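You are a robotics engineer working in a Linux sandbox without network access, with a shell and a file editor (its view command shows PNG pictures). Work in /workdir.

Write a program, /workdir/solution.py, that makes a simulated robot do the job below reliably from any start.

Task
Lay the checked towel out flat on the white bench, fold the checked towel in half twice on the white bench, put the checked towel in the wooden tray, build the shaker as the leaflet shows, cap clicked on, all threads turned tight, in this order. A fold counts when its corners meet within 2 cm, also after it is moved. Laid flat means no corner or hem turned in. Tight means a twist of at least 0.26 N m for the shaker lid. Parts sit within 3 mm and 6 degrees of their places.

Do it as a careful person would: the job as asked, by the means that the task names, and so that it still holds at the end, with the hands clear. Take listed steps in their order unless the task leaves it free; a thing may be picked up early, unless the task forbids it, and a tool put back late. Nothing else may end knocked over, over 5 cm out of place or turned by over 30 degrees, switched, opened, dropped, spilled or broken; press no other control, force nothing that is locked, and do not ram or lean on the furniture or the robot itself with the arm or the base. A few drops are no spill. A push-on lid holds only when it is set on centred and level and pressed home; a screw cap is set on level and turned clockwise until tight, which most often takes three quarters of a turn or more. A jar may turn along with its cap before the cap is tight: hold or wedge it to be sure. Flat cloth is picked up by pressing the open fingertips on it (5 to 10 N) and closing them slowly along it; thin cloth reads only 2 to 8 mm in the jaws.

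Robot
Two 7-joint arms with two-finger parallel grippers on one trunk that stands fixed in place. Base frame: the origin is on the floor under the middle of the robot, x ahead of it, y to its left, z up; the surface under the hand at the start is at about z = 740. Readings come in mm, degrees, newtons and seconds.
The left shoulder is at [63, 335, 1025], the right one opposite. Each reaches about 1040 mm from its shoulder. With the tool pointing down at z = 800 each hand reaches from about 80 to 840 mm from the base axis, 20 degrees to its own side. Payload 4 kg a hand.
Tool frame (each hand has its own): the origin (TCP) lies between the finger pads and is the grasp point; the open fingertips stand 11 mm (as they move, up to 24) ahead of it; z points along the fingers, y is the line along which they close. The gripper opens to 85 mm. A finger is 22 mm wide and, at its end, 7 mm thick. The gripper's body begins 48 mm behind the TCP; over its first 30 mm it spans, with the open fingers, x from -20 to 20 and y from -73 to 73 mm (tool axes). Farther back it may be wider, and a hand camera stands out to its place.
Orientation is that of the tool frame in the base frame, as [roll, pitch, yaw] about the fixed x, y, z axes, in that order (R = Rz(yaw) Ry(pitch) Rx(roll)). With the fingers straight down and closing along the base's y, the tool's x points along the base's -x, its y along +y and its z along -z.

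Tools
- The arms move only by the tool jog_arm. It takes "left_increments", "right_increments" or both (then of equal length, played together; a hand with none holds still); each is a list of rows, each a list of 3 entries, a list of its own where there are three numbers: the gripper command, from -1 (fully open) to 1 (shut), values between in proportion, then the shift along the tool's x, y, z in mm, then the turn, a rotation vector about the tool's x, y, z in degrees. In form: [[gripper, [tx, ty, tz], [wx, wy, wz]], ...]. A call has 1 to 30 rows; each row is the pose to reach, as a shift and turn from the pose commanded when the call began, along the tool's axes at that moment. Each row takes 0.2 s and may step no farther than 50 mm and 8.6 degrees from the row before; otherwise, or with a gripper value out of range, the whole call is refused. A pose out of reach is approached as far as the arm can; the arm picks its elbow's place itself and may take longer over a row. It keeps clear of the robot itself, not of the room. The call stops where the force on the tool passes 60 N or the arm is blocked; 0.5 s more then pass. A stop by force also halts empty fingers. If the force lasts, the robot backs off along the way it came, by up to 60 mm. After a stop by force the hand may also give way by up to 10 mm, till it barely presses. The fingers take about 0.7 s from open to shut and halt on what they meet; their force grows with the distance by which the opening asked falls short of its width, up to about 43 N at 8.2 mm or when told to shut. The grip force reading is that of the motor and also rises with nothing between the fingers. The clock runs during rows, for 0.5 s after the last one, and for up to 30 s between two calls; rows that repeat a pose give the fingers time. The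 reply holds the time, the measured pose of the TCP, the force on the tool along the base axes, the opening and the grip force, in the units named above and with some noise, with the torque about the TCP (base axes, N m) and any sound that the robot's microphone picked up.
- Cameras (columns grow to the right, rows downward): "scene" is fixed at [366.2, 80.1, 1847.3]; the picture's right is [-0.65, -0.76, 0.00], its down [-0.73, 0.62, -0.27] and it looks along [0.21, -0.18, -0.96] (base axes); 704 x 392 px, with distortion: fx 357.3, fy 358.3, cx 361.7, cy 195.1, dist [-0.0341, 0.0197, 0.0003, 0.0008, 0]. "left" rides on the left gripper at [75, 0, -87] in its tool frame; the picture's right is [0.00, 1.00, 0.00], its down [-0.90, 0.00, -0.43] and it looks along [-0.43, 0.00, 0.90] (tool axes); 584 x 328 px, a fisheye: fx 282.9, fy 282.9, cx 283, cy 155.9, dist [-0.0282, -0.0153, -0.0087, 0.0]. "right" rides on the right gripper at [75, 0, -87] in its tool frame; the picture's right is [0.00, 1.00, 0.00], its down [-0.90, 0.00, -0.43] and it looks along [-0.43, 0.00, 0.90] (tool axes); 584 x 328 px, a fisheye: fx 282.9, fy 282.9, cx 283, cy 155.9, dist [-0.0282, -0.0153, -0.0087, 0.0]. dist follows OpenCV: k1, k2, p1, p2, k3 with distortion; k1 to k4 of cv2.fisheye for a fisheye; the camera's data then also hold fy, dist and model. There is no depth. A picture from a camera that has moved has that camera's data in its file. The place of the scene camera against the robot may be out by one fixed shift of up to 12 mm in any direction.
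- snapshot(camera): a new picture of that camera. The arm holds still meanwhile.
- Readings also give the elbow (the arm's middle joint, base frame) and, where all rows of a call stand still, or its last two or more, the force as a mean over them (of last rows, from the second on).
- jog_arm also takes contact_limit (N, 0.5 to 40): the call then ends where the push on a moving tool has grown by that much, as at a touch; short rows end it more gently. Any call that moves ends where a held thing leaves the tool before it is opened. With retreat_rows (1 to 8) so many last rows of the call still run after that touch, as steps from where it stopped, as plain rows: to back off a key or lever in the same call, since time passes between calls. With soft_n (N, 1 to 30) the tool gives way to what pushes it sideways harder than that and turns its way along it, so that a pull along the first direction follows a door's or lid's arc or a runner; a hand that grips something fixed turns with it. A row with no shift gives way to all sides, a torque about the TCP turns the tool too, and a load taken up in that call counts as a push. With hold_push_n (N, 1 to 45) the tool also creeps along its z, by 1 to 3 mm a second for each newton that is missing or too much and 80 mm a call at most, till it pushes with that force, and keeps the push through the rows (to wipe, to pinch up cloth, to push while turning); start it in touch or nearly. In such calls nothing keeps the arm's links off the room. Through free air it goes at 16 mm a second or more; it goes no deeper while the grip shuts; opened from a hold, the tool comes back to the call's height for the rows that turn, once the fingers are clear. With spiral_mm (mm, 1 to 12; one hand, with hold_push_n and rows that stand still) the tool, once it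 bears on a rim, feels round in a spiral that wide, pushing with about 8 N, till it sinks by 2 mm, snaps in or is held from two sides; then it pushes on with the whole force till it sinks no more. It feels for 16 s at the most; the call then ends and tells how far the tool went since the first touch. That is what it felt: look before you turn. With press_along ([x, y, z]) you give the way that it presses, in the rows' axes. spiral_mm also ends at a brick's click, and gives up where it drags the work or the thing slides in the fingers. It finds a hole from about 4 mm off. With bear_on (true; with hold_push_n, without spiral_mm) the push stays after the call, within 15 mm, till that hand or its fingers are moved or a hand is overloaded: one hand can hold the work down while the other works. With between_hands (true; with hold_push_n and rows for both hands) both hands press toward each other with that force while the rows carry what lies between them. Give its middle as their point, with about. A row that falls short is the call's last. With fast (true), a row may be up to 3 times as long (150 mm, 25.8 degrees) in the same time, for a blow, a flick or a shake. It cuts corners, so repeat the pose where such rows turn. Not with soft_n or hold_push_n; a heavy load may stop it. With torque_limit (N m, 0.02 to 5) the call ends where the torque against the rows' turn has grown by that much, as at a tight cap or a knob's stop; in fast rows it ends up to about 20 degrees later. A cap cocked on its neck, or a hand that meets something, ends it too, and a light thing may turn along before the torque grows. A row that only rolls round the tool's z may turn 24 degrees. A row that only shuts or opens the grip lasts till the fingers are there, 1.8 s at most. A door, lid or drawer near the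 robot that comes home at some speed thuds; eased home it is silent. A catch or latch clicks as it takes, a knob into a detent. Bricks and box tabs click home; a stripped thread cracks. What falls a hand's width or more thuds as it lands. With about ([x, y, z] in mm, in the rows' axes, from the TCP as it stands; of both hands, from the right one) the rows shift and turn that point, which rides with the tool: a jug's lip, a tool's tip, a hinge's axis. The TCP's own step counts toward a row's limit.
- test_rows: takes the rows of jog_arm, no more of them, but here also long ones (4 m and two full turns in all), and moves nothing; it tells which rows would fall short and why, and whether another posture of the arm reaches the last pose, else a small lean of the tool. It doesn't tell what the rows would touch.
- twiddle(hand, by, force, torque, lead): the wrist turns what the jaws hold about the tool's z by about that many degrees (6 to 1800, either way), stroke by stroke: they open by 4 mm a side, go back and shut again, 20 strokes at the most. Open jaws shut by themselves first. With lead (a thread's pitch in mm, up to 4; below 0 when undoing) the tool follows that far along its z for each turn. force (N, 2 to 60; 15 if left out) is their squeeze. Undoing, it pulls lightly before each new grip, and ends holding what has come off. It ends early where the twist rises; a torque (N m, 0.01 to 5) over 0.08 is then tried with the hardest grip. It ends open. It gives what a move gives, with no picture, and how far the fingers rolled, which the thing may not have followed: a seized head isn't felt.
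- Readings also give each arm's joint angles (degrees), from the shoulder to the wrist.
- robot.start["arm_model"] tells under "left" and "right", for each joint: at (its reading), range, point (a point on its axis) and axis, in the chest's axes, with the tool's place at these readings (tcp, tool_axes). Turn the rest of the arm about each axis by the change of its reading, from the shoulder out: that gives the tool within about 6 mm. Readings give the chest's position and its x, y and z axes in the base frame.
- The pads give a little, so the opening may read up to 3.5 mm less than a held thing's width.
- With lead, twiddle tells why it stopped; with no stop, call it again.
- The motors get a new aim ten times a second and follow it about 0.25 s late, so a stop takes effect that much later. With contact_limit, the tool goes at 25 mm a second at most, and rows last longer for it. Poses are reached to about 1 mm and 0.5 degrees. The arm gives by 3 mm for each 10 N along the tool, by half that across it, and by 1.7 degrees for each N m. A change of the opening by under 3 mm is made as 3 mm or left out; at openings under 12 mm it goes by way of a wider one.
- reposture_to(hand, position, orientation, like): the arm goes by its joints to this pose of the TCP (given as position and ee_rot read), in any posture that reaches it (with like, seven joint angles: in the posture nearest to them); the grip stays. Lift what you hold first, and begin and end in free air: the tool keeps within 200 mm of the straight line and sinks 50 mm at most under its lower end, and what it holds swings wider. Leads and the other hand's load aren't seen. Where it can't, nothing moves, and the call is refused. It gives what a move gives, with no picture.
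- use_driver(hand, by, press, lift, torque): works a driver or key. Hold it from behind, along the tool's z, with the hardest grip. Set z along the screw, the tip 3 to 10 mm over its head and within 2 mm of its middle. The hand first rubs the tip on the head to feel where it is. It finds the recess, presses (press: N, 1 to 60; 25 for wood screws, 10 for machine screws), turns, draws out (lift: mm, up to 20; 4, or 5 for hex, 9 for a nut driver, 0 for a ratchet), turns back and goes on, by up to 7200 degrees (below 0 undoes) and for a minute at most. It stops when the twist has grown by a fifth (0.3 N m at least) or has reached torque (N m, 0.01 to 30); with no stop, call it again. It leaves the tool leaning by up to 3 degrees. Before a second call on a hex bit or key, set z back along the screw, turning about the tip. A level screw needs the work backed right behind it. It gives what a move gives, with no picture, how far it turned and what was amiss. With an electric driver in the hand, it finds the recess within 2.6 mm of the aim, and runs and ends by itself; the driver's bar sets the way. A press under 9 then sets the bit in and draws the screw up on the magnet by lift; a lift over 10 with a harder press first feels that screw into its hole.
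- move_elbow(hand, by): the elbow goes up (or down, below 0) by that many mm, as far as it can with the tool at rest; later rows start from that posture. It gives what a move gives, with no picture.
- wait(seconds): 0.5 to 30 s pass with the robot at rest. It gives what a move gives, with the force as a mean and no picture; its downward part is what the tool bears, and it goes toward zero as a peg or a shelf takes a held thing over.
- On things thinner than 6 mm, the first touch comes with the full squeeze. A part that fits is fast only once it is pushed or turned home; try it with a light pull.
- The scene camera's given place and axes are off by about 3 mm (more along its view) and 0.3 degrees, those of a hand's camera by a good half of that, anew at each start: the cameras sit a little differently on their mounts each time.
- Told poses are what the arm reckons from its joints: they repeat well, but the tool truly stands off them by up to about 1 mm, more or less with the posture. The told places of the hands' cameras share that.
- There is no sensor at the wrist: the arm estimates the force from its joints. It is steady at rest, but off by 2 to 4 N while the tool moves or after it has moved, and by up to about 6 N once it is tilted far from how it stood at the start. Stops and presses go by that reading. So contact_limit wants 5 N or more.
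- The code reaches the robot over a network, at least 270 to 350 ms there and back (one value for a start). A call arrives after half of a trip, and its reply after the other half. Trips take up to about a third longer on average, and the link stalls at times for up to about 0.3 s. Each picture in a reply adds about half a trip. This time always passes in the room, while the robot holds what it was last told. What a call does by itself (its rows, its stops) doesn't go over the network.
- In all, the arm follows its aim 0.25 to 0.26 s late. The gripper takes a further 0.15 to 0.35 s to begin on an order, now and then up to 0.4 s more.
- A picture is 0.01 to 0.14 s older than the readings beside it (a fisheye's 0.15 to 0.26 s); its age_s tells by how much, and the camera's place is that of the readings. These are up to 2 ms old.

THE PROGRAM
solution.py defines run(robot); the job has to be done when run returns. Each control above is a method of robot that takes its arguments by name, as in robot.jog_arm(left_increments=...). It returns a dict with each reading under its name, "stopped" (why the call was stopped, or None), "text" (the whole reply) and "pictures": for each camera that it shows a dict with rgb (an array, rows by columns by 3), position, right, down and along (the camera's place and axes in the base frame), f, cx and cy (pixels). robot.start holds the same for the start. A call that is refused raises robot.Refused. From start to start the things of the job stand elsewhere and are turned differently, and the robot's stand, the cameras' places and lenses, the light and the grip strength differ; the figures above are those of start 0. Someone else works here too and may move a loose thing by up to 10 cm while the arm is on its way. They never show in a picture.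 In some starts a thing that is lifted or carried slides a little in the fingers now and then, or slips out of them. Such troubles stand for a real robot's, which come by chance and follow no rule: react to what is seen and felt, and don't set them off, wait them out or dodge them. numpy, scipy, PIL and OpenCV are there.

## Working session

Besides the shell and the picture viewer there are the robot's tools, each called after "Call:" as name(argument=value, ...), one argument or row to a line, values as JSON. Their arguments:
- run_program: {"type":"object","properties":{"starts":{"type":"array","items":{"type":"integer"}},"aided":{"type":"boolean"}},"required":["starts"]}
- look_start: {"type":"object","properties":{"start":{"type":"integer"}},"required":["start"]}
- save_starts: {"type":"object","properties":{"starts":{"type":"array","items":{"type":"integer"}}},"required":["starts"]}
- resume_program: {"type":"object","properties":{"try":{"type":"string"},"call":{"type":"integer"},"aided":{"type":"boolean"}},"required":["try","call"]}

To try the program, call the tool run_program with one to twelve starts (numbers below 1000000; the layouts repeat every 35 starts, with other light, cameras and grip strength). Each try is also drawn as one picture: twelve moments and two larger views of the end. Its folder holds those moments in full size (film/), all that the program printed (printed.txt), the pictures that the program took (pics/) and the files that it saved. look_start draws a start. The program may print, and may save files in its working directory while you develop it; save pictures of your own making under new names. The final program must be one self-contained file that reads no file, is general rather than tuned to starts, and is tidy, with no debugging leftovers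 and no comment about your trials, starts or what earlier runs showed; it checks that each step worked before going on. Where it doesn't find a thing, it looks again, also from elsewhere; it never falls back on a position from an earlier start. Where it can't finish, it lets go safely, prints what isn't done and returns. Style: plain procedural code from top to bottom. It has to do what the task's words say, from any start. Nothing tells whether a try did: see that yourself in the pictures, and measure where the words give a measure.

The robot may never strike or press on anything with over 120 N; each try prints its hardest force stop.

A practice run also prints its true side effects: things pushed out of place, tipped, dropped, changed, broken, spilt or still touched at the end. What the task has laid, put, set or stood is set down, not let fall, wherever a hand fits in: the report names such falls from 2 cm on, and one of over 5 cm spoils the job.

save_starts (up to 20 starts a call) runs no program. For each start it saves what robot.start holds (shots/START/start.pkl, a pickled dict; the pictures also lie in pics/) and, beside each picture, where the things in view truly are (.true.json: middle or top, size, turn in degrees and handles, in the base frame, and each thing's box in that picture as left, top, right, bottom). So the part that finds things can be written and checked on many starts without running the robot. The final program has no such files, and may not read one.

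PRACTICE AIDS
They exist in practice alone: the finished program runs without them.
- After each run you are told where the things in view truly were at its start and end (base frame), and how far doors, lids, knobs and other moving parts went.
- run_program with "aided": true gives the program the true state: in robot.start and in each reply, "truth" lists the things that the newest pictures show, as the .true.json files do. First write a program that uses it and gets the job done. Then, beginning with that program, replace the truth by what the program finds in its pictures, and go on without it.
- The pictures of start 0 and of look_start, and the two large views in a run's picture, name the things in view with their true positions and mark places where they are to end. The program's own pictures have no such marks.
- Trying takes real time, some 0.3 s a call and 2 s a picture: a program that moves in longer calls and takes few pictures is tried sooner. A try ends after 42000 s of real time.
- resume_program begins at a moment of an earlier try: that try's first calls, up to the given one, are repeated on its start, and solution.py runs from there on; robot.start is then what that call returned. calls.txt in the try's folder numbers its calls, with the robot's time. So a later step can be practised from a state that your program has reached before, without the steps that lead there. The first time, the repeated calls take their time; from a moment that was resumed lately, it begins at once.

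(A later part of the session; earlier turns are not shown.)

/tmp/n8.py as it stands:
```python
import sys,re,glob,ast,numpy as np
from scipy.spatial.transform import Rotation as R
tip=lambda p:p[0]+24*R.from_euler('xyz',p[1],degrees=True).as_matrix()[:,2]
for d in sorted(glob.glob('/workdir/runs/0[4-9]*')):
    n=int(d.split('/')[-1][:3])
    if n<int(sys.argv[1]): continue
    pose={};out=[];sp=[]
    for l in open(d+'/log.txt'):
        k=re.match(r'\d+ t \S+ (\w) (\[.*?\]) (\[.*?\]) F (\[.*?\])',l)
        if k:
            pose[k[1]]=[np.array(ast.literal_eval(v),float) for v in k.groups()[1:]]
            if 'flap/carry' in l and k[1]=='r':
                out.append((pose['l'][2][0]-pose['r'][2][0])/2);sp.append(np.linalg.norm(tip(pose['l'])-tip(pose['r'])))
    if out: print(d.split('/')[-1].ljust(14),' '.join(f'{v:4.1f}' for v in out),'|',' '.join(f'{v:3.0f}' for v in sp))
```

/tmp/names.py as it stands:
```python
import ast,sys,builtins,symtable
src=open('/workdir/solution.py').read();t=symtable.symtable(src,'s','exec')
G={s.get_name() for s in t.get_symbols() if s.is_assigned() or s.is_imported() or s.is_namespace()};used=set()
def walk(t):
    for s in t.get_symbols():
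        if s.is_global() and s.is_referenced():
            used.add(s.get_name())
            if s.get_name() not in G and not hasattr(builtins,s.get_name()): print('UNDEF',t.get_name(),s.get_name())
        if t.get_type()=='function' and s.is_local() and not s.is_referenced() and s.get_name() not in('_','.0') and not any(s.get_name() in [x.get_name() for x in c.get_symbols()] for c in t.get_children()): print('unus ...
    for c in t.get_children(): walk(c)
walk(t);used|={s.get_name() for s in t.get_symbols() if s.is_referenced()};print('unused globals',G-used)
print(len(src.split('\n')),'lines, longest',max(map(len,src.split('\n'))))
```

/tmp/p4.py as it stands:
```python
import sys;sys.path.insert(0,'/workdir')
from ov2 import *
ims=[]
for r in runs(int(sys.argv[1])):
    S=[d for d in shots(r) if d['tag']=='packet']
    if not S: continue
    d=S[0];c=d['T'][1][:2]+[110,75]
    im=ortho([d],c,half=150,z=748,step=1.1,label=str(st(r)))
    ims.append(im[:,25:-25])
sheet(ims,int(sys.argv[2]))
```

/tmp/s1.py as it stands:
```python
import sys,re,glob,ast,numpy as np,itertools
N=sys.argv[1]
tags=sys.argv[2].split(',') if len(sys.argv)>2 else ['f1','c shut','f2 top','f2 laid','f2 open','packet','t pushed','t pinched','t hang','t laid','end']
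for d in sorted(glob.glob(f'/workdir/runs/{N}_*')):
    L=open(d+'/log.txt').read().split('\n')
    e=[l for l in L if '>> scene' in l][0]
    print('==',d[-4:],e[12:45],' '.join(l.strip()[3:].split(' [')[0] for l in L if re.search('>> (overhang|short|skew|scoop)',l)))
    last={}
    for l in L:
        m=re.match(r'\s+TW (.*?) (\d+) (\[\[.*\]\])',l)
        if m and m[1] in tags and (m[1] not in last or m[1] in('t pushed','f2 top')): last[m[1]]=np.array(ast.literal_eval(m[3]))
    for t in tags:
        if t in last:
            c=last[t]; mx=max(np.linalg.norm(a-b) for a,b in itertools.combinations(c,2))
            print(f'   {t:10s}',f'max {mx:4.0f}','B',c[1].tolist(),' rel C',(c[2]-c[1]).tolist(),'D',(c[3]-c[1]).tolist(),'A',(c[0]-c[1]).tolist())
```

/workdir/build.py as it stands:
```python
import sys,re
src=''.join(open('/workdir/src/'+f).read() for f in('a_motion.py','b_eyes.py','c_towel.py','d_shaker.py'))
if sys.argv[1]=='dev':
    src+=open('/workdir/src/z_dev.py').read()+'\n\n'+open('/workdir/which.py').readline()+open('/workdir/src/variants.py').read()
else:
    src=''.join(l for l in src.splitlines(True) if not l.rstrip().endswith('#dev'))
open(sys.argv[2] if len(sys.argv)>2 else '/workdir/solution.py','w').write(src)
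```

```bash
cd /workdir; cat > src/variants.py <<'E'
CAP = 1e9
TOWEL_ONLY = True
VARIANTS = {s: dict(UNROLL=True) for s in (1, 9, 20)}
E
python3 build.py dev; python3 /tmp/names.py | grep -v unused; rm -rf /tmp/src048; cp -r src /tmp/src048
```

```text
UNDEF cap_trial CAPS
1928 lines, longest 5734
```

Call:
run_program(
  starts=[6,12,13,0,5,8,1,9,20,18,24,34],
  aided=true,
)

```text
start 6: the program ran to its end; ended at 329 s after 142 calls; force stops 0; side effects: shaker lid on the floor; picture: runs/048_start6/film.png
truly, at the start (base frame, mm): checked towel middle [554.0, -120.0, 743.0], its own corners [[347.0, 43.0, 744.0], [586.0, -129.0, 743.0], [723.0, -298.0, 741.0], [488.0, -103.0, 742.0]], 57% lying open; white bench top [680.0, 210.0, 740.0], turned -90.0 degrees; linen tray top [570.0, 249.0, 746.0], turned -93.0 degrees; shaker bottle middle [653.0, -436.0, 823.0], turned 28.0 degrees; wire mixing ball middle [444.0, -251.0, 759.0], turned 13.0 degrees; strainer middle [523.0, -329.0, 767.0], turned -88.0 degrees; carry ring middle [524.0, -413.0, 752.0], turned -88.0 degrees; shaker lid middle [417.0, -468.0, 763.0], turned 53.0 degrees; spout cap middle [608.0, -327.0, 758.0], turned -88.0 degrees; grey draining board middle [524.0, -371.0, 746.0], turned -88.0 degrees
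truly, at the end (base frame, mm): checked towel middle [567.0, 242.0, 750.0], its own corners [[448.0, 188.0, 752.0], [454.0, 183.0, 747.0], [455.0, 178.0, 748.0], [449.0, 186.0, 750.0]], 27% lying open; white bench top [680.0, 210.0, 740.0], turned -90.0 degrees; linen tray top [570.0, 249.0, 746.0], turned -93.0 degrees; shaker bottle middle [651.0, -435.0, 823.0], turned 28.0 degrees; wire mixing ball middle [674.0, -307.0, 759.0], turned 13.0 degrees; strainer middle [520.0, -330.0, 767.0], turned -88.0 degrees; carry ring middle [522.0, -414.0, 752.0], turned -88.0 degrees; shaker lid middle [191.0, -250.0, 19.0], turned 87.0 degrees; spout cap middle [605.0, -327.0, 758.0], turned -88.0 degrees; wooden tray middle [570.0, 249.0, 752.0], turned -93.0 degrees; grey draining board middle [522.0, -372.0, 746.0], turned -88.0 degrees; pink t-shirt middle [521.0, 483.0, 773.0], its own corners (two of the hem, then the upper outer ends) [[516.0, 484.0, 768.0], [520.0, 457.0, 741.0], [539.0, 532.0, 741.0], [565.0, 384.0, 741.0]], the middle of its top edge [593.0, 473.0, 742.0], 18% lying open; shaker leaflet middle [887.0, -193.0, 873.0], turned -98.0 degrees

start 12: the program ran to its end; ended at 309 s after 144 calls; force stops 0; side effects: none; picture: runs/048_start12/film.png
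truly, at the start (base frame, mm): checked towel middle [554.0, -120.0, 743.0], its own corners [[347.0, 43.0, 744.0], [586.0, -129.0, 743.0], [723.0, -298.0, 741.0], [488.0, -103.0, 742.0]], 57% lying open; white bench top [680.0, 210.0, 740.0], turned -90.0 degrees; linen tray top [601.0, 196.0, 746.0], turned -94.0 degrees; shaker bottle middle [692.0, -368.0, 815.0], turned -129.0 degrees; wire mixing ball middle [430.0, -367.0, 767.0], turned 108.0 degrees; strainer middle [517.0, -321.0, 767.0], turned -87.0 degrees; carry ring middle [567.0, -411.0, 752.0], turned 131.0 degrees; shaker lid middle [422.0, -444.0, 767.0], turned -91.0 degrees; spout cap middle [346.0, -375.0, 750.0], turned 140.0 degrees; grey draining board middle [519.0, -363.0, 746.0], turned -87.0 degrees; wooden tray middle [601.0, 196.0, 752.0], turned -94.0 degrees
truly, at the end (base frame, mm): checked towel middle [605.0, 186.0, 750.0], its own corners [[485.0, 136.0, 751.0], [489.0, 135.0, 747.0], [489.0, 131.0, 749.0], [486.0, 131.0, 750.0]], 27% lying open; white bench top [680.0, 210.0, 740.0], turned -90.0 degrees; linen tray top [602.0, 204.0, 746.0], turned -93.0 degrees; shaker bottle middle [692.0, -368.0, 815.0], turned -129.0 degrees; wire mixing ball middle [430.0, -367.0, 767.0], turned 108.0 degrees; strainer middle [517.0, -321.0, 767.0], turned -87.0 degrees; carry ring middle [567.0, -411.0, 752.0], turned 131.0 degrees; shaker lid middle [422.0, -444.0, 767.0], turned -91.0 degrees; spout cap middle [346.0, -375.0, 750.0], turned 140.0 degrees; wooden tray middle [602.0, 204.0, 752.0], turned -93.0 degrees; grey draining board middle [519.0, -363.0, 746.0], turned -87.0 degrees; shaker leaflet middle [888.0, -175.0, 873.0], turned -86.0 degrees; pink t-shirt middle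 [521.0, 483.0, 773.0], its own corners (two of the hem, then the upper outer ends) [[516.0, 485.0, 768.0], [520.0, 457.0, 741.0], [539.0, 532.0, 741.0], [565.0, 384.0, 741.0]], the middle of its top edge [593.0, 473.0, 742.0], 18% lying open

start 13: the program ran to its end; ended at 307 s after 137 calls; force stops 0; side effects: none; picture: runs/048_start13/film.png
truly, at the start (base frame, mm): checked towel middle [504.0, -120.0, 743.0], its own corners [[297.0, 43.0, 744.0], [536.0, -129.0, 743.0], [673.0, -298.0, 741.0], [438.0, -103.0, 742.0]], 57% lying open; white bench top [630.0, 210.0, 740.0], turned -90.0 degrees; linen tray top [523.0, 216.0, 746.0], turned -93.0 degrees; shaker bottle middle [707.0, -437.0, 769.0], turned 82.0 degrees; wire mixing ball middle [370.0, -318.0, 768.0], turned -90.0 degrees; strainer middle [631.0, -365.0, 759.0], turned 91.0 degrees; carry ring middle [458.0, -402.0, 752.0], turned -90.0 degrees; shaker lid middle [362.0, -402.0, 767.0], turned -90.0 degrees; spout cap middle [296.0, -473.0, 750.0], turned -153.0 degrees; wooden tray middle [523.0, 216.0, 752.0], turned -93.0 degrees; grey draining board middle [460.0, -360.0, 746.0], turned -90.0 degrees
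truly, at the end (base frame, mm): checked towel middle [517.0, 207.0, 750.0], its own corners [[396.0, 156.0, 751.0], [399.0, 151.0, 747.0], [400.0, 154.0, 749.0], [401.0, 145.0, 750.0]], 27% lying open; white bench top [630.0, 210.0, 740.0], turned -90.0 degrees; linen tray top [523.0, 216.0, 746.0], turned -93.0 degrees; shaker bottle middle [707.0, -436.0, 768.0], turned 81.0 degrees; wire mixing ball middle [370.0, -318.0, 768.0], turned -90.0 degrees; strainer middle [631.0, -365.0, 759.0], turned 91.0 degrees; carry ring middle [458.0, -402.0, 752.0], turned -90.0 degrees; shaker lid middle [362.0, -402.0, 767.0], turned -90.0 degrees; spout cap middle [296.0, -473.0, 750.0], turned -153.0 degrees; wooden tray middle [523.0, 216.0, 752.0], turned -93.0 degrees; grey draining board middle [460.0, -360.0, 746.0], turned -90.0 degrees; shaker leaflet middle [837.0, -209.0, 873.0], turned -95.0 degrees; pink t-shirt middle [471.0, 483.0, 773.0], its own corners (two of the hem, then the upper outer ends) [[466.0, 485.0, 768.0], [470.0, 457.0, 741.0], [489.0, 532.0, 741.0], [515.0, 384.0, 741.0]], the middle of its top edge [543.0, 473.0, 742.0], 18% lying open

start 0: the program ran to its end; ended at 303 s after 138 calls; force stops 0; side effects: none; picture: runs/048_start0/film.png
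truly, at the start (base frame, mm): checked towel middle [554.0, -120.0, 743.0], its own corners [[347.0, 43.0, 744.0], [586.0, -129.0, 743.0], [723.0, -298.0, 741.0], [488.0, -103.0, 742.0]], 57% lying open; white bench top [680.0, 210.0, 740.0], turned -90.0 degrees; linen tray top [576.0, 215.0, 746.0], turned -75.0 degrees; shaker bottle middle [656.0, -438.0, 823.0], turned -16.0 degrees; wire mixing ball middle [441.0, -326.0, 768.0], turned -88.0 degrees; strainer middle [531.0, -323.0, 767.0], turned -88.0 degrees; carry ring middle [533.0, -407.0, 752.0], turned -88.0 degrees; shaker lid middle [409.0, -460.0, 764.0], turned -154.0 degrees; spout cap middle [663.0, -356.0, 758.0], turned 114.0 degrees; grey draining board middle [533.0, -365.0, 746.0], turned -88.0 degrees; wooden tray middle [576.0, 215.0, 752.0], turned -75.0 degrees
truly, at the end (base frame, mm): checked towel middle [574.0, 231.0, 751.0], its own corners [[475.0, 148.0, 753.0], [479.0, 142.0, 747.0], [481.0, 141.0, 748.0], [483.0, 139.0, 749.0]], 27% lying open; white bench top [680.0, 210.0, 740.0], turned -90.0 degrees; linen tray top [569.0, 241.0, 746.0], turned -75.0 degrees; shaker bottle middle [656.0, -438.0, 823.0], turned -16.0 degrees; wire mixing ball middle [441.0, -326.0, 768.0], turned -88.0 degrees; strainer middle [531.0, -323.0, 767.0], turned -88.0 degrees; carry ring middle [533.0, -407.0, 752.0], turned -88.0 degrees; shaker lid middle [409.0, -460.0, 764.0], turned -154.0 degrees; spout cap middle [663.0, -356.0, 758.0], turned 114.0 degrees; wooden tray middle [569.0, 241.0, 752.0], turned -75.0 degrees; grey draining board middle [533.0, -365.0, 746.0], turned -88.0 degrees; pink t-shirt middle [521.0, 483.0, 773.0], its own corners (two of the hem, then the upper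 outer ends) [[516.0, 485.0, 768.0], [520.0, 457.0, 741.0], [539.0, 532.0, 741.0], [565.0, 384.0, 741.0]], the middle of its top edge [593.0, 473.0, 742.0], 18% lying open; shaker leaflet middle [896.0, -166.0, 873.0], turned -96.0 degrees

start 5: the program ran to its end; ended at 323 s after 143 calls; force stops 0; side effects: none; picture: runs/048_start5/film.png
truly, at the start (base frame, mm): checked towel middle [604.0, -170.0, 743.0], its own corners [[397.0, -7.0, 744.0], [636.0, -179.0, 743.0], [773.0, -348.0, 741.0], [538.0, -153.0, 742.0]], 57% lying open; white bench top [730.0, 160.0, 740.0], turned -90.0 degrees; linen tray top [548.0, 141.0, 746.0], turned -89.0 degrees; shaker bottle middle [650.0, -448.0, 823.0], turned -90.0 degrees; wire mixing ball middle [401.0, -376.0, 759.0], turned -83.0 degrees; strainer middle [560.0, -368.0, 767.0], turned -90.0 degrees; carry ring middle [558.0, -452.0, 752.0], turned -90.0 degrees; shaker lid middle [462.0, -452.0, 767.0], turned -90.0 degrees; spout cap middle [783.0, -435.0, 750.0], turned 170.0 degrees; wooden tray middle [548.0, 141.0, 752.0], turned -89.0 degrees; grey draining board middle [560.0, -410.0, 746.0], turned -90.0 degrees
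truly, at the end (base frame, mm): checked towel middle [669.0, -145.0, 746.0], its own corners [[535.0, 19.0, 741.0], [548.0, -292.0, 741.0], [723.0, -324.0, 744.0], [634.0, -30.0, 741.0]], 52% lying open; white bench top [730.0, 160.0, 740.0], turned -90.0 degrees; linen tray top [548.0, 158.0, 746.0], turned -89.0 degrees; shaker bottle middle [650.0, -449.0, 823.0], turned -90.0 degrees; wire mixing ball middle [401.0, -376.0, 759.0], turned -83.0 degrees; strainer middle [561.0, -404.0, 767.0], turned -71.0 degrees; carry ring middle [558.0, -453.0, 752.0], turned -90.0 degrees; shaker lid middle [462.0, -453.0, 767.0], turned -90.0 degrees; spout cap middle [783.0, -435.0, 750.0], turned 170.0 degrees; grey draining board middle [560.0, -411.0, 746.0], turned -90.0 degrees; wooden tray middle [548.0, 158.0, 752.0], turned -89.0 degrees; shaker leaflet middle [935.0, -255.0, 873.0], turned -94.0 degrees
TROUBLE the towel would not lie flat

start 8: the program ran to its end; ended at 315 s after 140 calls; force stops 0; side effects: none; picture: runs/048_start8/film.png
truly, at the start (base frame, mm): checked towel middle [604.0, -120.0, 743.0], its own corners [[397.0, 43.0, 744.0], [636.0, -129.0, 743.0], [773.0, -298.0, 741.0], [538.0, -103.0, 742.0]], 57% lying open; white bench top [730.0, 210.0, 740.0], turned -90.0 degrees; linen tray top [602.0, 245.0, 746.0], turned -100.0 degrees; shaker bottle middle [773.0, -424.0, 769.0], turned -79.0 degrees; wire mixing ball middle [499.0, -334.0, 767.0], turned -71.0 degrees; strainer middle [768.0, -340.0, 759.0], turned 55.0 degrees; carry ring middle [558.0, -402.0, 752.0], turned -90.0 degrees; shaker lid middle [417.0, -445.0, 763.0], turned -110.0 degrees; spout cap middle [637.0, -384.0, 758.0], turned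 -10.0 degrees; grey draining board middle [560.0, -360.0, 746.0], turned -90.0 degrees
truly, at the end (base frame, mm): checked towel middle [603.0, 234.0, 751.0], its own corners [[479.0, 197.0, 756.0], [482.0, 194.0, 747.0], [482.0, 190.0, 749.0], [480.0, 189.0, 750.0]], 27% lying open; white bench top [730.0, 210.0, 740.0], turned -90.0 degrees; linen tray top [602.0, 245.0, 746.0], turned -100.0 degrees; shaker bottle middle [773.0, -424.0, 769.0], turned -79.0 degrees; wire mixing ball middle [499.0, -334.0, 767.0], turned -71.0 degrees; strainer middle [768.0, -340.0, 759.0], turned 55.0 degrees; carry ring middle [558.0, -402.0, 752.0], turned -90.0 degrees; shaker lid middle [417.0, -445.0, 763.0], turned -110.0 degrees; spout cap middle [637.0, -384.0, 758.0], turned -10.0 degrees; wooden tray middle [602.0, 245.0, 752.0], turned -100.0 degrees; grey draining board middle [560.0, -360.0, 746.0], turned -90.0 degrees; pink t-shirt middle [571.0, 483.0, 773.0], its own corners (two of the hem, then the upper outer ends) [[566.0, 485.0, 768.0], [570.0, 457.0, 741.0], [589.0, 532.0, 741.0], [615.0, 384.0, 741.0]], the middle of its top edge [643.0, 473.0, 742.0], 18% lying open; shaker leaflet middle [943.0, -225.0, 873.0], turned -87.0 degrees

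start 1: the program ran to its end; ended at 297 s after 129 calls; force stops 0; side effects: none; picture: runs/048_start1/film.png
truly, at the start (base frame, mm): checked towel middle [604.0, -120.0, 743.0], its own corners [[397.0, 43.0, 744.0], [636.0, -129.0, 743.0], [773.0, -298.0, 741.0], [538.0, -103.0, 742.0]], 57% lying open; white bench top [730.0, 210.0, 740.0], turned -90.0 degrees; linen tray top [607.0, 223.0, 746.0], turned -98.0 degrees; shaker bottle middle [650.0, -398.0, 823.0], turned -90.0 degrees; wire mixing ball middle [470.0, -318.0, 768.0], turned -90.0 degrees; strainer middle [560.0, -318.0, 767.0], turned -90.0 degrees; carry ring middle [558.0, -402.0, 752.0], turned -90.0 degrees; shaker lid middle [446.0, -442.0, 765.0], turned -126.0 degrees; spout cap middle [748.0, -433.0, 750.0], turned 161.0 degrees; grey draining board middle [560.0, -360.0, 746.0], turned -90.0 degrees
truly, at the end (base frame, mm): checked towel middle [608.0, 211.0, 751.0], its own corners [[484.0, 170.0, 751.0], [486.0, 173.0, 747.0], [487.0, 169.0, 748.0], [486.0, 166.0, 750.0]], 27% lying open; white bench top [730.0, 210.0, 740.0], turned -90.0 degrees; linen tray top [607.0, 223.0, 746.0], turned -98.0 degrees; shaker bottle middle [650.0, -398.0, 823.0], turned -90.0 degrees; wire mixing ball middle [470.0, -318.0, 768.0], turned -90.0 degrees; strainer middle [560.0, -318.0, 767.0], turned -90.0 degrees; carry ring middle [558.0, -402.0, 752.0], turned -90.0 degrees; shaker lid middle [446.0, -442.0, 765.0], turned -126.0 degrees; spout cap middle [748.0, -433.0, 750.0], turned 161.0 degrees; wooden tray middle [607.0, 223.0, 752.0], turned -98.0 degrees; grey draining board middle [560.0, -360.0, 746.0], turned -90.0 degrees; shaker leaflet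 middle [938.0, -220.0, 873.0], turned -84.0 degrees; pink t-shirt middle [571.0, 483.0, 773.0], its own corners (two of the hem, then the upper outer ends) [[566.0, 485.0, 768.0], [570.0, 457.0, 741.0], [589.0, 532.0, 741.0], [615.0, 384.0, 741.0]], the middle of its top edge [643.0, 473.0, 742.0], 18% lying open

start 9: the program ran to its end; ended at 336 s after 148 calls; force stops 0; side effects: none; picture: runs/048_start9/film.png
truly, at the start (base frame, mm): checked towel middle [504.0, -220.0, 743.0], its own corners [[297.0, -57.0, 744.0], [536.0, -229.0, 743.0], [673.0, -398.0, 741.0], [438.0, -203.0, 742.0]], 57% lying open; white bench top [630.0, 110.0, 740.0], turned -90.0 degrees; linen tray top [483.0, 143.0, 746.0], turned -94.0 degrees; shaker bottle middle [601.0, -507.0, 823.0], turned 33.0 degrees; wire mixing ball middle [379.0, -415.0, 768.0], turned -90.0 degrees; strainer middle [469.0, -415.0, 767.0], turned -90.0 degrees; carry ring middle [468.0, -499.0, 752.0], turned -90.0 degrees; shaker lid middle [371.0, -499.0, 767.0], turned -90.0 degrees; spout cap middle [554.0, -415.0, 758.0], turned -90.0 degrees; wooden tray middle [483.0, 143.0, 752.0], turned -94.0 degrees; grey draining board middle [469.0, -457.0, 746.0], turned -90.0 degrees; shaker leaflet middle [805.0, -263.0, 873.0], turned -89.0 degrees
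truly, at the end (base frame, mm): checked towel middle [479.0, 133.0, 750.0], its own corners [[359.0, 85.0, 752.0], [364.0, 83.0, 747.0], [360.0, 83.0, 749.0], [360.0, 77.0, 750.0]], 27% lying open; white bench top [630.0, 110.0, 740.0], turned -90.0 degrees; linen tray top [483.0, 143.0, 746.0], turned -94.0 degrees; shaker bottle middle [601.0, -507.0, 823.0], turned 33.0 degrees; wire mixing ball middle [379.0, -415.0, 768.0], turned -90.0 degrees; strainer middle [469.0, -415.0, 767.0], turned -90.0 degrees; carry ring middle [468.0, -499.0, 752.0], turned -90.0 degrees; shaker lid middle [371.0, -499.0, 767.0], turned -90.0 degrees; spout cap middle [554.0, -415.0, 758.0], turned -90.0 degrees; wooden tray middle [483.0, 143.0, 752.0], turned -94.0 degrees; grey draining board middle [469.0, -457.0, 746.0], turned -90.0 degrees; shaker leaflet middle [816.0, -264.0, 873.0], turned -89.0 degrees; pink t-shirt middle [471.0, 383.0, 773.0], its own corners (two of the hem, then the upper outer ends) [[466.0, 385.0, 768.0], [470.0, 357.0, 741.0], [489.0, 432.0, 741.0], [515.0, 284.0, 741.0]], the middle of its top edge [543.0, 373.0, 742.0], 18% lying open

start 20: the program ran to its end; ended at 324 s after 141 calls; force stops 0; side effects: none; picture: runs/048_start20/film.png
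truly, at the start (base frame, mm): checked towel middle [454.0, -170.0, 743.0], its own corners [[247.0, -7.0, 744.0], [486.0, -179.0, 743.0], [623.0, -348.0, 741.0], [388.0, -153.0, 742.0]], 57% lying open; white bench top [580.0, 160.0, 740.0], turned -90.0 degrees; linen tray top [465.0, 153.0, 746.0], turned -93.0 degrees; shaker bottle middle [637.0, -453.0, 815.0], turned 126.0 degrees; wire mixing ball middle [359.0, -403.0, 767.0], turned -75.0 degrees; strainer middle [398.0, -375.0, 767.0], turned -94.0 degrees; carry ring middle [390.0, -458.0, 752.0], turned -94.0 degrees; shaker lid middle [245.0, -492.0, 763.0], turned 131.0 degrees; spout cap middle [268.0, -394.0, 758.0], turned 14.0 degrees; grey draining board middle [395.0, -416.0, 746.0], turned -94.0 degrees; wooden tray middle [465.0, 153.0, 752.0], turned -93.0 degrees; shaker leaflet middle [762.0, -171.0, 873.0], turned -93.0 degrees
truly, at the end (base frame, mm): checked towel middle [464.0, 142.0, 751.0], its own corners [[343.0, 98.0, 753.0], [353.0, 89.0, 747.0], [345.0, 89.0, 749.0], [343.0, 90.0, 750.0]], 27% lying open; white bench top [580.0, 160.0, 740.0], turned -90.0 degrees; linen tray top [465.0, 153.0, 746.0], turned -93.0 degrees; shaker bottle middle [637.0, -453.0, 815.0], turned 126.0 degrees; wire mixing ball middle [359.0, -403.0, 767.0], turned -75.0 degrees; strainer middle [398.0, -375.0, 767.0], turned -94.0 degrees; carry ring middle [390.0, -458.0, 752.0], turned -94.0 degrees; shaker lid middle [245.0, -492.0, 763.0], turned 131.0 degrees; spout cap middle [268.0, -394.0, 758.0], turned 14.0 degrees; wooden tray middle [465.0, 153.0, 752.0], turned -93.0 degrees; grey draining board middle [395.0, -416.0, 746.0], turned -94.0 degrees; shaker leaflet middle [784.0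, -170.0, 873.0], turned -90.0 degrees; pink t-shirt middle [421.0, 433.0, 773.0], its own corners (two of the hem, then the upper outer ends) [[416.0, 435.0, 768.0], [420.0, 407.0, 741.0], [439.0, 482.0, 741.0], [465.0, 334.0, 741.0]], the middle of its top edge [493.0, 423.0, 742.0], 18% lying open

start 18: the program ran to its end; ended at 349 s after 150 calls; force stops 0; side effects: none; picture: runs/048_start18/film.png
truly, at the start (base frame, mm): checked towel middle [604.0, -70.0, 743.0], its own corners [[397.0, 93.0, 744.0], [636.0, -79.0, 743.0], [773.0, -248.0, 741.0], [538.0, -53.0, 742.0]], 57% lying open; white bench top [730.0, 260.0, 740.0], turned -90.0 degrees; linen tray top [584.0, 286.0, 746.0], turned -75.0 degrees; shaker bottle middle [748.0, -337.0, 815.0], turned -87.0 degrees; wire mixing ball middle [468.0, -169.0, 759.0], turned 126.0 degrees; strainer middle [562.0, -280.0, 767.0], turned -90.0 degrees; carry ring middle [591.0, -378.0, 752.0], turned -31.0 degrees; shaker lid middle [450.0, -410.0, 764.0], turned 130.0 degrees; spout cap middle [647.0, -280.0, 758.0], turned -90.0 degrees; grey draining board middle [562.0, -322.0, 746.0], turned -90.0 degrees; wooden tray middle [584.0, 286.0, 752.0], turned -75.0 degrees
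truly, at the end (base frame, mm): checked towel middle [593.0, 279.0, 751.0], its own corners [[493.0, 197.0, 752.0], [501.0, 193.0, 747.0], [494.0, 194.0, 747.0], [496.0, 190.0, 750.0]], 27% lying open; white bench top [730.0, 260.0, 740.0], turned -90.0 degrees; linen tray top [584.0, 286.0, 746.0], turned -75.0 degrees; shaker bottle middle [748.0, -337.0, 815.0], turned -87.0 degrees; wire mixing ball middle [810.0, -263.0, 759.0], turned 123.0 degrees; strainer middle [561.0, -280.0, 767.0], turned -90.0 degrees; carry ring middle [590.0, -378.0, 752.0], turned -30.0 degrees; shaker lid middle [450.0, -411.0, 764.0], turned 130.0 degrees; spout cap middle [646.0, -280.0, 758.0], turned -90.0 degrees; wooden tray middle [584.0, 286.0, 752.0], turned -75.0 degrees; grey draining board middle [561.0, -322.0, 746.0], turned -90.0 degrees; shaker leaflet middle [930.0, -144.0, 873.0], turned -87.0 degrees; pink t-shirt middle [571.0, 533.0, 773.0], its own corners (two of the hem, then the upper outer ends) [[566.0, 534.0, 768.0], [570.0, 507.0, 741.0], [589.0, 582.0, 741.0], [615.0, 434.0, 741.0]], the middle of its top edge [643.0, 523.0, 742.0], 18% lying open

start 24: the program ran to its end; ended at 343 s after 146 calls; force stops 0; side effects: none; picture: runs/048_start24/film.png
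truly, at the start (base frame, mm): checked towel middle [504.0, -170.0, 743.0], its own corners [[297.0, -7.0, 744.0], [536.0, -179.0, 743.0], [673.0, -348.0, 741.0], [438.0, -153.0, 742.0]], 57% lying open; white bench top [630.0, 160.0, 740.0], turned -90.0 degrees; linen tray top [548.0, 128.0, 746.0], turned -99.0 degrees; shaker bottle middle [550.0, -448.0, 823.0], turned -90.0 degrees; wire mixing ball middle [370.0, -368.0, 768.0], turned -90.0 degrees; strainer middle [647.0, -388.0, 759.0], turned 102.0 degrees; carry ring middle [467.0, -454.0, 752.0], turned 167.0 degrees; shaker lid middle [375.0, -457.0, 767.0], turned -180.0 degrees; spout cap middle [680.0, -467.0, 750.0], turned -64.0 degrees; wooden tray middle [548.0, 128.0, 752.0], turned -99.0 degrees; grey draining board middle [460.0, -410.0, 746.0], turned -90.0 degrees
truly, at the end (base frame, mm): checked towel middle [543.0, 138.0, 751.0], its own corners [[422.0, 97.0, 752.0], [421.0, 101.0, 747.0], [421.0, 102.0, 749.0], [423.0, 86.0, 748.0]], 27% lying open; white bench top [630.0, 160.0, 740.0], turned -90.0 degrees; linen tray top [551.0, 148.0, 746.0], turned -99.0 degrees; shaker bottle middle [550.0, -448.0, 823.0], turned -90.0 degrees; wire mixing ball middle [370.0, -368.0, 768.0], turned -90.0 degrees; strainer middle [647.0, -388.0, 759.0], turned 102.0 degrees; carry ring middle [467.0, -454.0, 752.0], turned 167.0 degrees; shaker lid middle [375.0, -457.0, 767.0], turned -180.0 degrees; spout cap middle [680.0, -467.0, 750.0], turned -64.0 degrees; wooden tray middle [551.0, 148.0, 752.0], turned -99.0 degrees; grey draining board middle [460.0, -410.0, 746.0], turned -90.0 degrees; shaker leaflet middle [841.0, -263.0, 873.0], turned -87.0 degrees; pink t-shirt middle [471.0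, 433.0, 773.0], its own corners (two of the hem, then the upper outer ends) [[466.0, 435.0, 768.0], [470.0, 407.0, 741.0], [489.0, 482.0, 741.0], [515.0, 334.0, 741.0]], the middle of its top edge [543.0, 423.0, 742.0], 18% lying open

start 34: the program ran to its end; ended at 292 s after 133 calls; force stops 0; side effects: none; picture: runs/048_start34/film.png
truly, at the start (base frame, mm): checked towel middle [604.0, -70.0, 743.0], its own corners [[397.0, 93.0, 744.0], [636.0, -79.0, 743.0], [773.0, -248.0, 741.0], [538.0, -53.0, 742.0]], 57% lying open; white bench top [730.0, 260.0, 740.0], turned -90.0 degrees; linen tray top [663.0, 295.0, 746.0], turned -90.0 degrees; shaker bottle middle [677.0, -331.0, 823.0], turned 180.0 degrees; wire mixing ball middle [470.0, -268.0, 768.0], turned -90.0 degrees; strainer middle [560.0, -268.0, 767.0], turned -90.0 degrees; carry ring middle [533.0, -394.0, 751.0], turned -104.0 degrees; shaker lid middle [422.0, -365.0, 765.0], turned -90.0 degrees; spout cap middle [726.0, -392.0, 750.0], turned -20.0 degrees; grey draining board middle [560.0, -310.0, 746.0], turned -90.0 degrees; wooden tray middle [663.0, 295.0, 752.0], turned -90.0 degrees
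truly, at the end (base frame, mm): checked towel middle [659.0, 287.0, 754.0], its own corners [[548.0, 230.0, 753.0], [551.0, 222.0, 747.0], [552.0, 219.0, 748.0], [551.0, 222.0, 752.0]], 25% lying open; white bench top [730.0, 260.0, 740.0], turned -90.0 degrees; linen tray top [663.0, 295.0, 746.0], turned -90.0 degrees; shaker bottle middle [677.0, -331.0, 823.0], turned 180.0 degrees; wire mixing ball middle [470.0, -268.0, 768.0], turned -90.0 degrees; strainer middle [560.0, -268.0, 767.0], turned -90.0 degrees; carry ring middle [533.0, -394.0, 751.0], turned -104.0 degrees; shaker lid middle [422.0, -365.0, 765.0], turned -90.0 degrees; spout cap middle [726.0, -392.0, 750.0], turned -20.0 degrees; wooden tray middle [663.0, 295.0, 752.0], turned -90.0 degrees; grey draining board middle [560.0, -310.0, 746.0], turned -90.0 degrees; shaker leaflet middle [932.0, -193.0, 873.0], turned -89.0 degrees; pink t-shirt middle [571.0, 533.0, 773.0], its own corners (two of the hem, then the upper outer ends) [[566.0, 535.0, 768.0], [570.0, 507.0, 741.0], [589.0, 582.0, 741.0], [615.0, 434.0, 741.0]], the middle of its top edge [643.0, 523.0, 742.0], 18% lying open
```

```bash
cd /workdir; python3 /tmp/s1.py 048 | awk '/^==/{print} /f2 open|end  /{print}' | cut -c1-190; python3 /tmp/n12.py 48 | cut -c1-400; python3 /tmp/n8.py 48; python3 /tmp/p4.py 48 6; echo; grep -E ">>|!!|TW (flat|l1|f1|start)" runs/048_start5/log.txt | grep -v seen | cut -c1-170 | head -60; grep -E "AT lid|STEP|^[0-9]+ snap" runs/048_start6/log.txt | awk '/AT lid/{if($0!=p)print last, $0; p=$0; next} /snap/{last=$0; next} {print}'
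```

```text
== art0  [539. -95.] 329.3 [776, 809] (ar overhang 2.3 scoop 2.3 short 22 short 13 overhang 4.8
   f2 open    max   13 B [331, -114, 741]  rel C [-1, -5, 2] D [5, -5, 3] A [3, 3, 12]
   end        max   13 B [479, 142, 747]  rel C [2, -1, 1] D [4, -3, 2] A [-4, 6, 6]
== art1  [593. -99.] 382.4 [838, 805] (ar overhang 2.4 scoop 2.4 short 21 short 7 overhang 4.5
   f2 open    max    9 B [383, -121, 741]  rel C [1, -7, 1] D [2, -9, 2] A [1, -7, 4]
   end        max    8 B [486, 173, 747]  rel C [1, -4, 1] D [0, -7, 3] A [-2, -3, 4]
== rt12  [540. -95.] 330.0 [774, 733] (ar overhang 2.3 scoop 2.3 short 15 short 5 overhang 4.6
   f2 open    max    6 B [327, -94, 743]  rel C [-3, -4, 2] D [-5, -1, 3] A [-4, 2, 4]
   end        max    7 B [489, 135, 747]  rel C [0, -4, 2] D [-3, -4, 3] A [-4, 1, 4]
== rt13  [487. -99.] 281.0 [712, 745] (ar overhang 2.4 scoop 2.0 short 22 short 18 overhang 4.4
   f2 open    max   10 B [285, -116, 741]  rel C [-1, 0, 2] D [4, -7, 3] A [-1, 1, 5]
   end        max   12 B [399, 151, 747]  rel C [1, 3, 2] D [2, -6, 3] A [-3, 5, 4]
== rt18  [589. -46.] 382.2 [823, 765] (ar overhang 2.5 scoop 2.5 short 22 short 15 overhang 4.7
   f2 open    max    6 B [391, -73, 741]  rel C [-4, 1, 2] D [1, -3, 3] A [0, 2, 6]
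   end        max   10 B [501, 193, 747]  rel C [-7, 1, 0] D [-5, -3, 3] A [-8, 4, 5]
== rt20  [ 445. -146.] 230.5 [647, 664] ( overhang 2.4 scoop 2.4 short 15 short 8 overhang 5.2
   f2 open    max   13 B [230, -165, 741]  rel C [-3, -4, 2] D [-4, 0, 3] A [-2, 6, 11]
   end        max   15 B [353, 89, 747]  rel C [-8, 0, 2] D [-10, 1, 3] A [-10, 9, 6]
== rt24  [ 492. -150.] 282.7 [728, 696] ( overhang 3.1 scoop 3.1 short 22 short 22 short 13 overhang 4.8
   f2 open    max   17 B [298, -147, 741]  rel C [-2, -2, 2] D [5, -16, 2] A [5, -7, 6]
   end        max   16 B [421, 101, 747]  rel C [0, 1, 2] D [2, -15, 1] A [1, -4, 5]
== rt34  [588. -48.] 378.9 [824, 816] (ar overhang 2.8 scoop 2.8 short 22 short 22 short 4 overhang 4.9
   f2 open    max   15 B [393, -56, 741]  rel C [0, -6, 2] D [-1, 0, 5] A [-2, 6, 10]
   end        max   13 B [551, 222, 747]  rel C [1, -3, 1] D [0, 0, 5] A [-3, 8, 6]
== art5  [ 587. -147.] 377.7 [821, 845] ( 
== art6  [537. -97.] 329.4 [766, 808] (ar overhang 3.2 scoop 2.4 short 22 short 15 overhang 4.8
   f2 open    max   14 B [335, -121, 741]  rel C [2, -7, 0] D [-3, 4, 4] A [-3, 5, 6]
   end        max   13 B [454, 183, 747]  rel C [1, -5, 1] D [-5, 3, 3] A [-6, 5, 5]
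== art8  [588. -96.] 379.1 [820, 796] (ar overhang 2.5 scoop 2.5 short 15 short 10 overhang 4.8
   f2 open    max   12 B [376, -115, 741]  rel C [-2, -5, 2] D [0, -5, 3] A [1, 1, 12]
   end        max   10 B [482, 194, 747]  rel C [0, -4, 2] D [-2, -5, 3] A [-3, 3, 9]
== art9  [ 489. -198.] 281.4 [703, 694] ( overhang 2.3 scoop 2.3 short 22 short 13 overhang 4.7
   f2 open    max    7 B [293, -217, 741]  rel C [-3, -3, 2] D [-2, -6, 2] A [-2, 0, 5]
   end        max    8 B [364, 83, 747]  rel C [-4, 0, 2] D [-4, -6, 3] A [-5, 2, 5]
048 0    e329 l1 32 34 34 | FLAT AD 452 BC 458 AB 308 CD 314 z 1,1 1.0 top 9 gapR -2 gapL 38 30 32 34 32 34 36 30 30
048 1    e382 l1 34 34 34 | l1 34 34 32 | FLAT AD 431 BC 449 AB 310 CD 309 z 1,1 0.98 top 6 gapR 29 gapL 2 32 34 34 32 34 38 34 32
048 12   e330 l1 34 34 8 | l1 34 34 34 | FLAT AD 456 BC 448 AB 300 CD 315 z 1,8 1.0 top 17 gapR 19 gapL 0 28 32 34 32 34 34 34 32
048 13   e281 l1 32 34 36 | FLAT AD 459 BC 458 AB 309 CD 315 z 1,1 1.0 top 6 gapR -1 gapL 24 30 34 34 34 34 34 32 32
048 18   e382 l1 32 34 34 | FLAT AD 445 BC 450 AB 311 CD 314 z 1,1 0.97 top 6 gapR 15 gapL 2 30 32 34 32 36 38 34 34
048 20   e230 l1 34 36 34 | l1 34 34 34 | FLAT AD 456 BC 457 AB 309 CD 315 z 1,1 1.0 top 6 gapR 1 gapL 2 30 34 34 34 34 36 32 32
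048 24   e283 l1 34 34 34 | FLAT AD 451 BC 454 AB 311 CD 313 z 2,1 1.0 top 9 gapR 15 gapL 6 30 32 34 34 34 36 30 30
048 34   e379 l1 34 34 34 | FLAT AD 444 BC 455 AB 310 CD 315 z 1,1 0.99 top 8 gapR 6 gapL 4 30 32 32 32 36 38 30 30
048 5    e378 l1 12 14 12 | l1 42 42 42 | FLAT AD 274 BC 89 AB 309 CD 281 z 3,1 0.51 top 43 gapR 182 gapL 168 8 10 8 10 22 32 36 34 | l1 None | l1 42 38 24 | l1 42 42 26 | FLAT AD 137 BC 212 AB 312 CD 316 z 1,1 0.6
048 6    e329 l1 34 34 32 | FLAT AD 448 BC 454 AB 310 CD 313 z 1,1 0.99 top 7 gapR -1 gapL 40 30 34 34 34 34 36 34 32
048 8    e379 l1 34 34 34 | FLAT AD 448 BC 455 AB 308 CD 314 z 3,1 1.0 top 9 gapR 16 gapL 7 32 32 34 32 34 36 30 30
048 9    e281 l1 34 36 36 | l1 34 34 36 | FLAT AD 438 BC 442 AB 307 CD 315 z 1,2 0.96 top 9 gapR 11 gapL 2 30 34 36 34 34 36 34 32
048_start0     -0.2  0.0  0.2  0.0 -0.2  0.1  1.6  0.6  0.5  0.3 | 217 216 218 217 217 219 217 218 218 217
048_start1      0.0 -0.4  0.3 -0.8  0.0  0.5  0.1 -0.1  0.0 -0.4 | 220 217 217 218 219 218 219 218 217 218
048_start12    -0.3  0.7 -0.4  0.6 -0.2  0.2  0.5 -0.1 -0.3  1.1 | 221 218 217 218 218 218 218 218 217 219
048_start13     0.8 -0.7  0.6  0.4  1.4  0.1  1.5  0.9  1.5  0.5 | 213 213 214 214 214 215 214 214 216 213
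048_start18    -0.3  0.9 -0.3 -0.1  1.8  1.0  0.4  1.1  1.4 -0.5 | 212 214 214 214 215 213 214 213 215 214
048_start20    -0.8 -0.2 -0.3  0.8 -0.8  0.5 -0.7 -1.0 -0.4  0.1 | 217 218 219 217 218 217 220 218 218 218
048_start24     3.1  3.0  5.0  2.5  4.1  2.0  2.2  0.8  1.0  0.3 | 214 215 216 215 214 212 212 211 211 211
048_start34     1.5  7.1  7.3  5.8  5.3  4.5  5.2  5.2  6.0  5.8 | 199 205 204 203 203 202 202 202 202 202
048_start6      1.6  0.5  0.8  0.5  0.4  1.3  0.5  0.6  0.8  0.5 | 211 212 212 213 212 213 211 212 211 213
048_start8     -0.4 -0.8 -0.8 -0.9 -0.6 -0.4 -0.6 -0.5 -1.4 -1.1 | 222 218 218 218 219 216 218 218 218 218
048_start9      0.0  1.1  0.5  0.1  0.6  0.4  0.1  0.5  0.2  0.1 | 212 213 215 214 214 215 214 213 215 213

    >> variant 5 {}
    >> STEP laying the towel flat 0.0
    !! right hand out of reach, approached as far as the arm can: row 1
   TW start 6 [[397, -7, 744], [636, -179, 743], [773, -348, 741], [538, -153, 742]] 0.57 762.0
   TW start 7 [[397, -7, 744], [636, -179, 743], [773, -348, 741], [538, -153, 742]] 0.57 762.0
   TW start 9 [[397, -7, 744], [636, -179, 743], [773, -348, 741], [538, -153, 742]] 0.57 762.0
   TW start 10 [[397, -7, 744], [636, -179, 743], [773, -348, 741], [538, -153, 742]] 0.57 762.0
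    >> scene [ 587. -147.] 377.7 [821, 845] (array([548.96046982, 137.49256285]), np.float64(1.5))
    >> nudge 21
    >> tray (array([552.96046982, 162.25052611]), np.float64(1.5))
    >> leaflet {'left': np.float64(-9.151539235028622), 'right': np.float64(5.801785061648843)}
    >> foot [821, 845]
    >> tilts {'left': 0, 'right': 0}
   TW l1 38 [[683, -1, 742], [637, -309, 741], [526, -366, 767], [425, -114, 741]] 0.54 771.0
   TW l1 39 [[683, -1, 742], [637, -309, 741], [526, -366, 767], [425, -114, 741]] 0.54 771.0
    >> rows [8 8 8 6 4 1 0 0 0 0 0] [12 14 12 10 22 38 36 34]
    >> tilts {'left': 0, 'right': 0}
    !! flat step failed
   TW l1 61 [[676, 7, 743], [647, -299, 741], [554, -352, 783], [430, -107, 741]] 0.53 783.0
   TW l1 62 [[676, 7, 743], [647, -299, 741], [554, -352, 783], [430, -107, 741]] 0.53 783.0
    >> rows [5 7 6 4 0 0 0 0 0 0 0] [42 42 42 42 34 42 40  8]
    >> tilts {'left': 0, 'right': 0}
    !! flat step failed
   TW flat 85 [[677, 7, 743], [639, -300, 741], [579, -351, 783], [432, -115, 741]] 0.51 783.0
   TW flat 86 [[677, 7, 743], [639, -300, 741], [579, -351, 783], [432, -115, 741]] 0.51 783.0
    >> rows [8 8 3 7 7 5 0 0 0 0 0] [ 8 10  8 10 22 32 36 34]
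    >> tilts {'left': 0, 'right': 0}
   TW l1 95 [[579, 8, 742], [601, -304, 741], [512, -367, 755], [410, -113, 741]] 0.39 784.0
   TW l1 96 [[579, 8, 742], [601, -304, 741], [512, -367, 755], [410, -113, 741]] 0.39 784.0
    >> rows [0 0 0 0 0 0 0 0 0 0 0] None
    >> tilts {'left': 0, 'right': 0}
   TW l1 106 [[469, -4, 764], [485, -305, 743], [561, -345, 769], [522, -60, 741]] 0.54 778.0
   TW l1 107 [[469, -4, 764], [485, -305, 743], [561, -345, 769], [522, -60, 741]] 0.54 778.0
    >> rows [8 8 8 8 7 5 0 0 0 0 0] [42 38 24  8  8  8 12  8]
    >> tilts {'left': 0, 'right': 0}
   TW l1 115 [[443, -13, 759], [447, -312, 743], [466, -353, 757], [472, -72, 741]] 0.4 783.0
   TW l1 116 [[443, -13, 759], [447, -312, 743], [466, -353, 757], [472, -72, 741]] 0.4 783.0
    >> rows [8 8 8 0 0 0 0 0 0 0 0] [42 42 26 20 20 28 30 28]
    >> tilts {'left': 0, 'right': 0}
   TW flat 127 [[525, 14, 741], [542, -298, 741], [752, -325, 742], [657, -24, 741]] 0.66 765.0
   TW flat 128 [[525, 14, 741], [542, -298, 741], [752, -325, 742], [657, -24, 741]] 0.66 765.0
    >> rows [8 8 8 8 8 8 8 0 0 0 0] [ 8  8 16 12 16 12 10 12]
    >> tilts {'left': 10, 'right': 0}
   TW l1 136 [[535, 19, 741], [548, -292, 741], [723, -324, 744], [634, -30, 741]] 0.52 778.0
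   TW l1 137 [[535, 19, 741], [548, -292, 741], [723, -324, 744], [634, -30, 741]] 0.52 778.0
    >> rows [8 8 8 3 8 8 0 0 0 0 0] [30  8 12 20 30 24 10 10]
    !! TROUBLE the towel would not lie flat ['dev_run', 'spread_towel', 'lay_flat']
    >> STEP end 322.8
    >> STEP laying the towel flat 0.0
2 snap left 85.2     AT lid [417.0, -468.0, 763.0] 17 53.0 [733.0, 793.0]
28 snap left 85.2 close ball    AT lid [191.0, -250.0, 19.0] 0 87.0 [0.0, 38.0]
    >> STEP the first fold 131.1
    >> STEP the second fold 165.0
    >> STEP putting the towel in the tray 261.8
    >> STEP end 328.5
```

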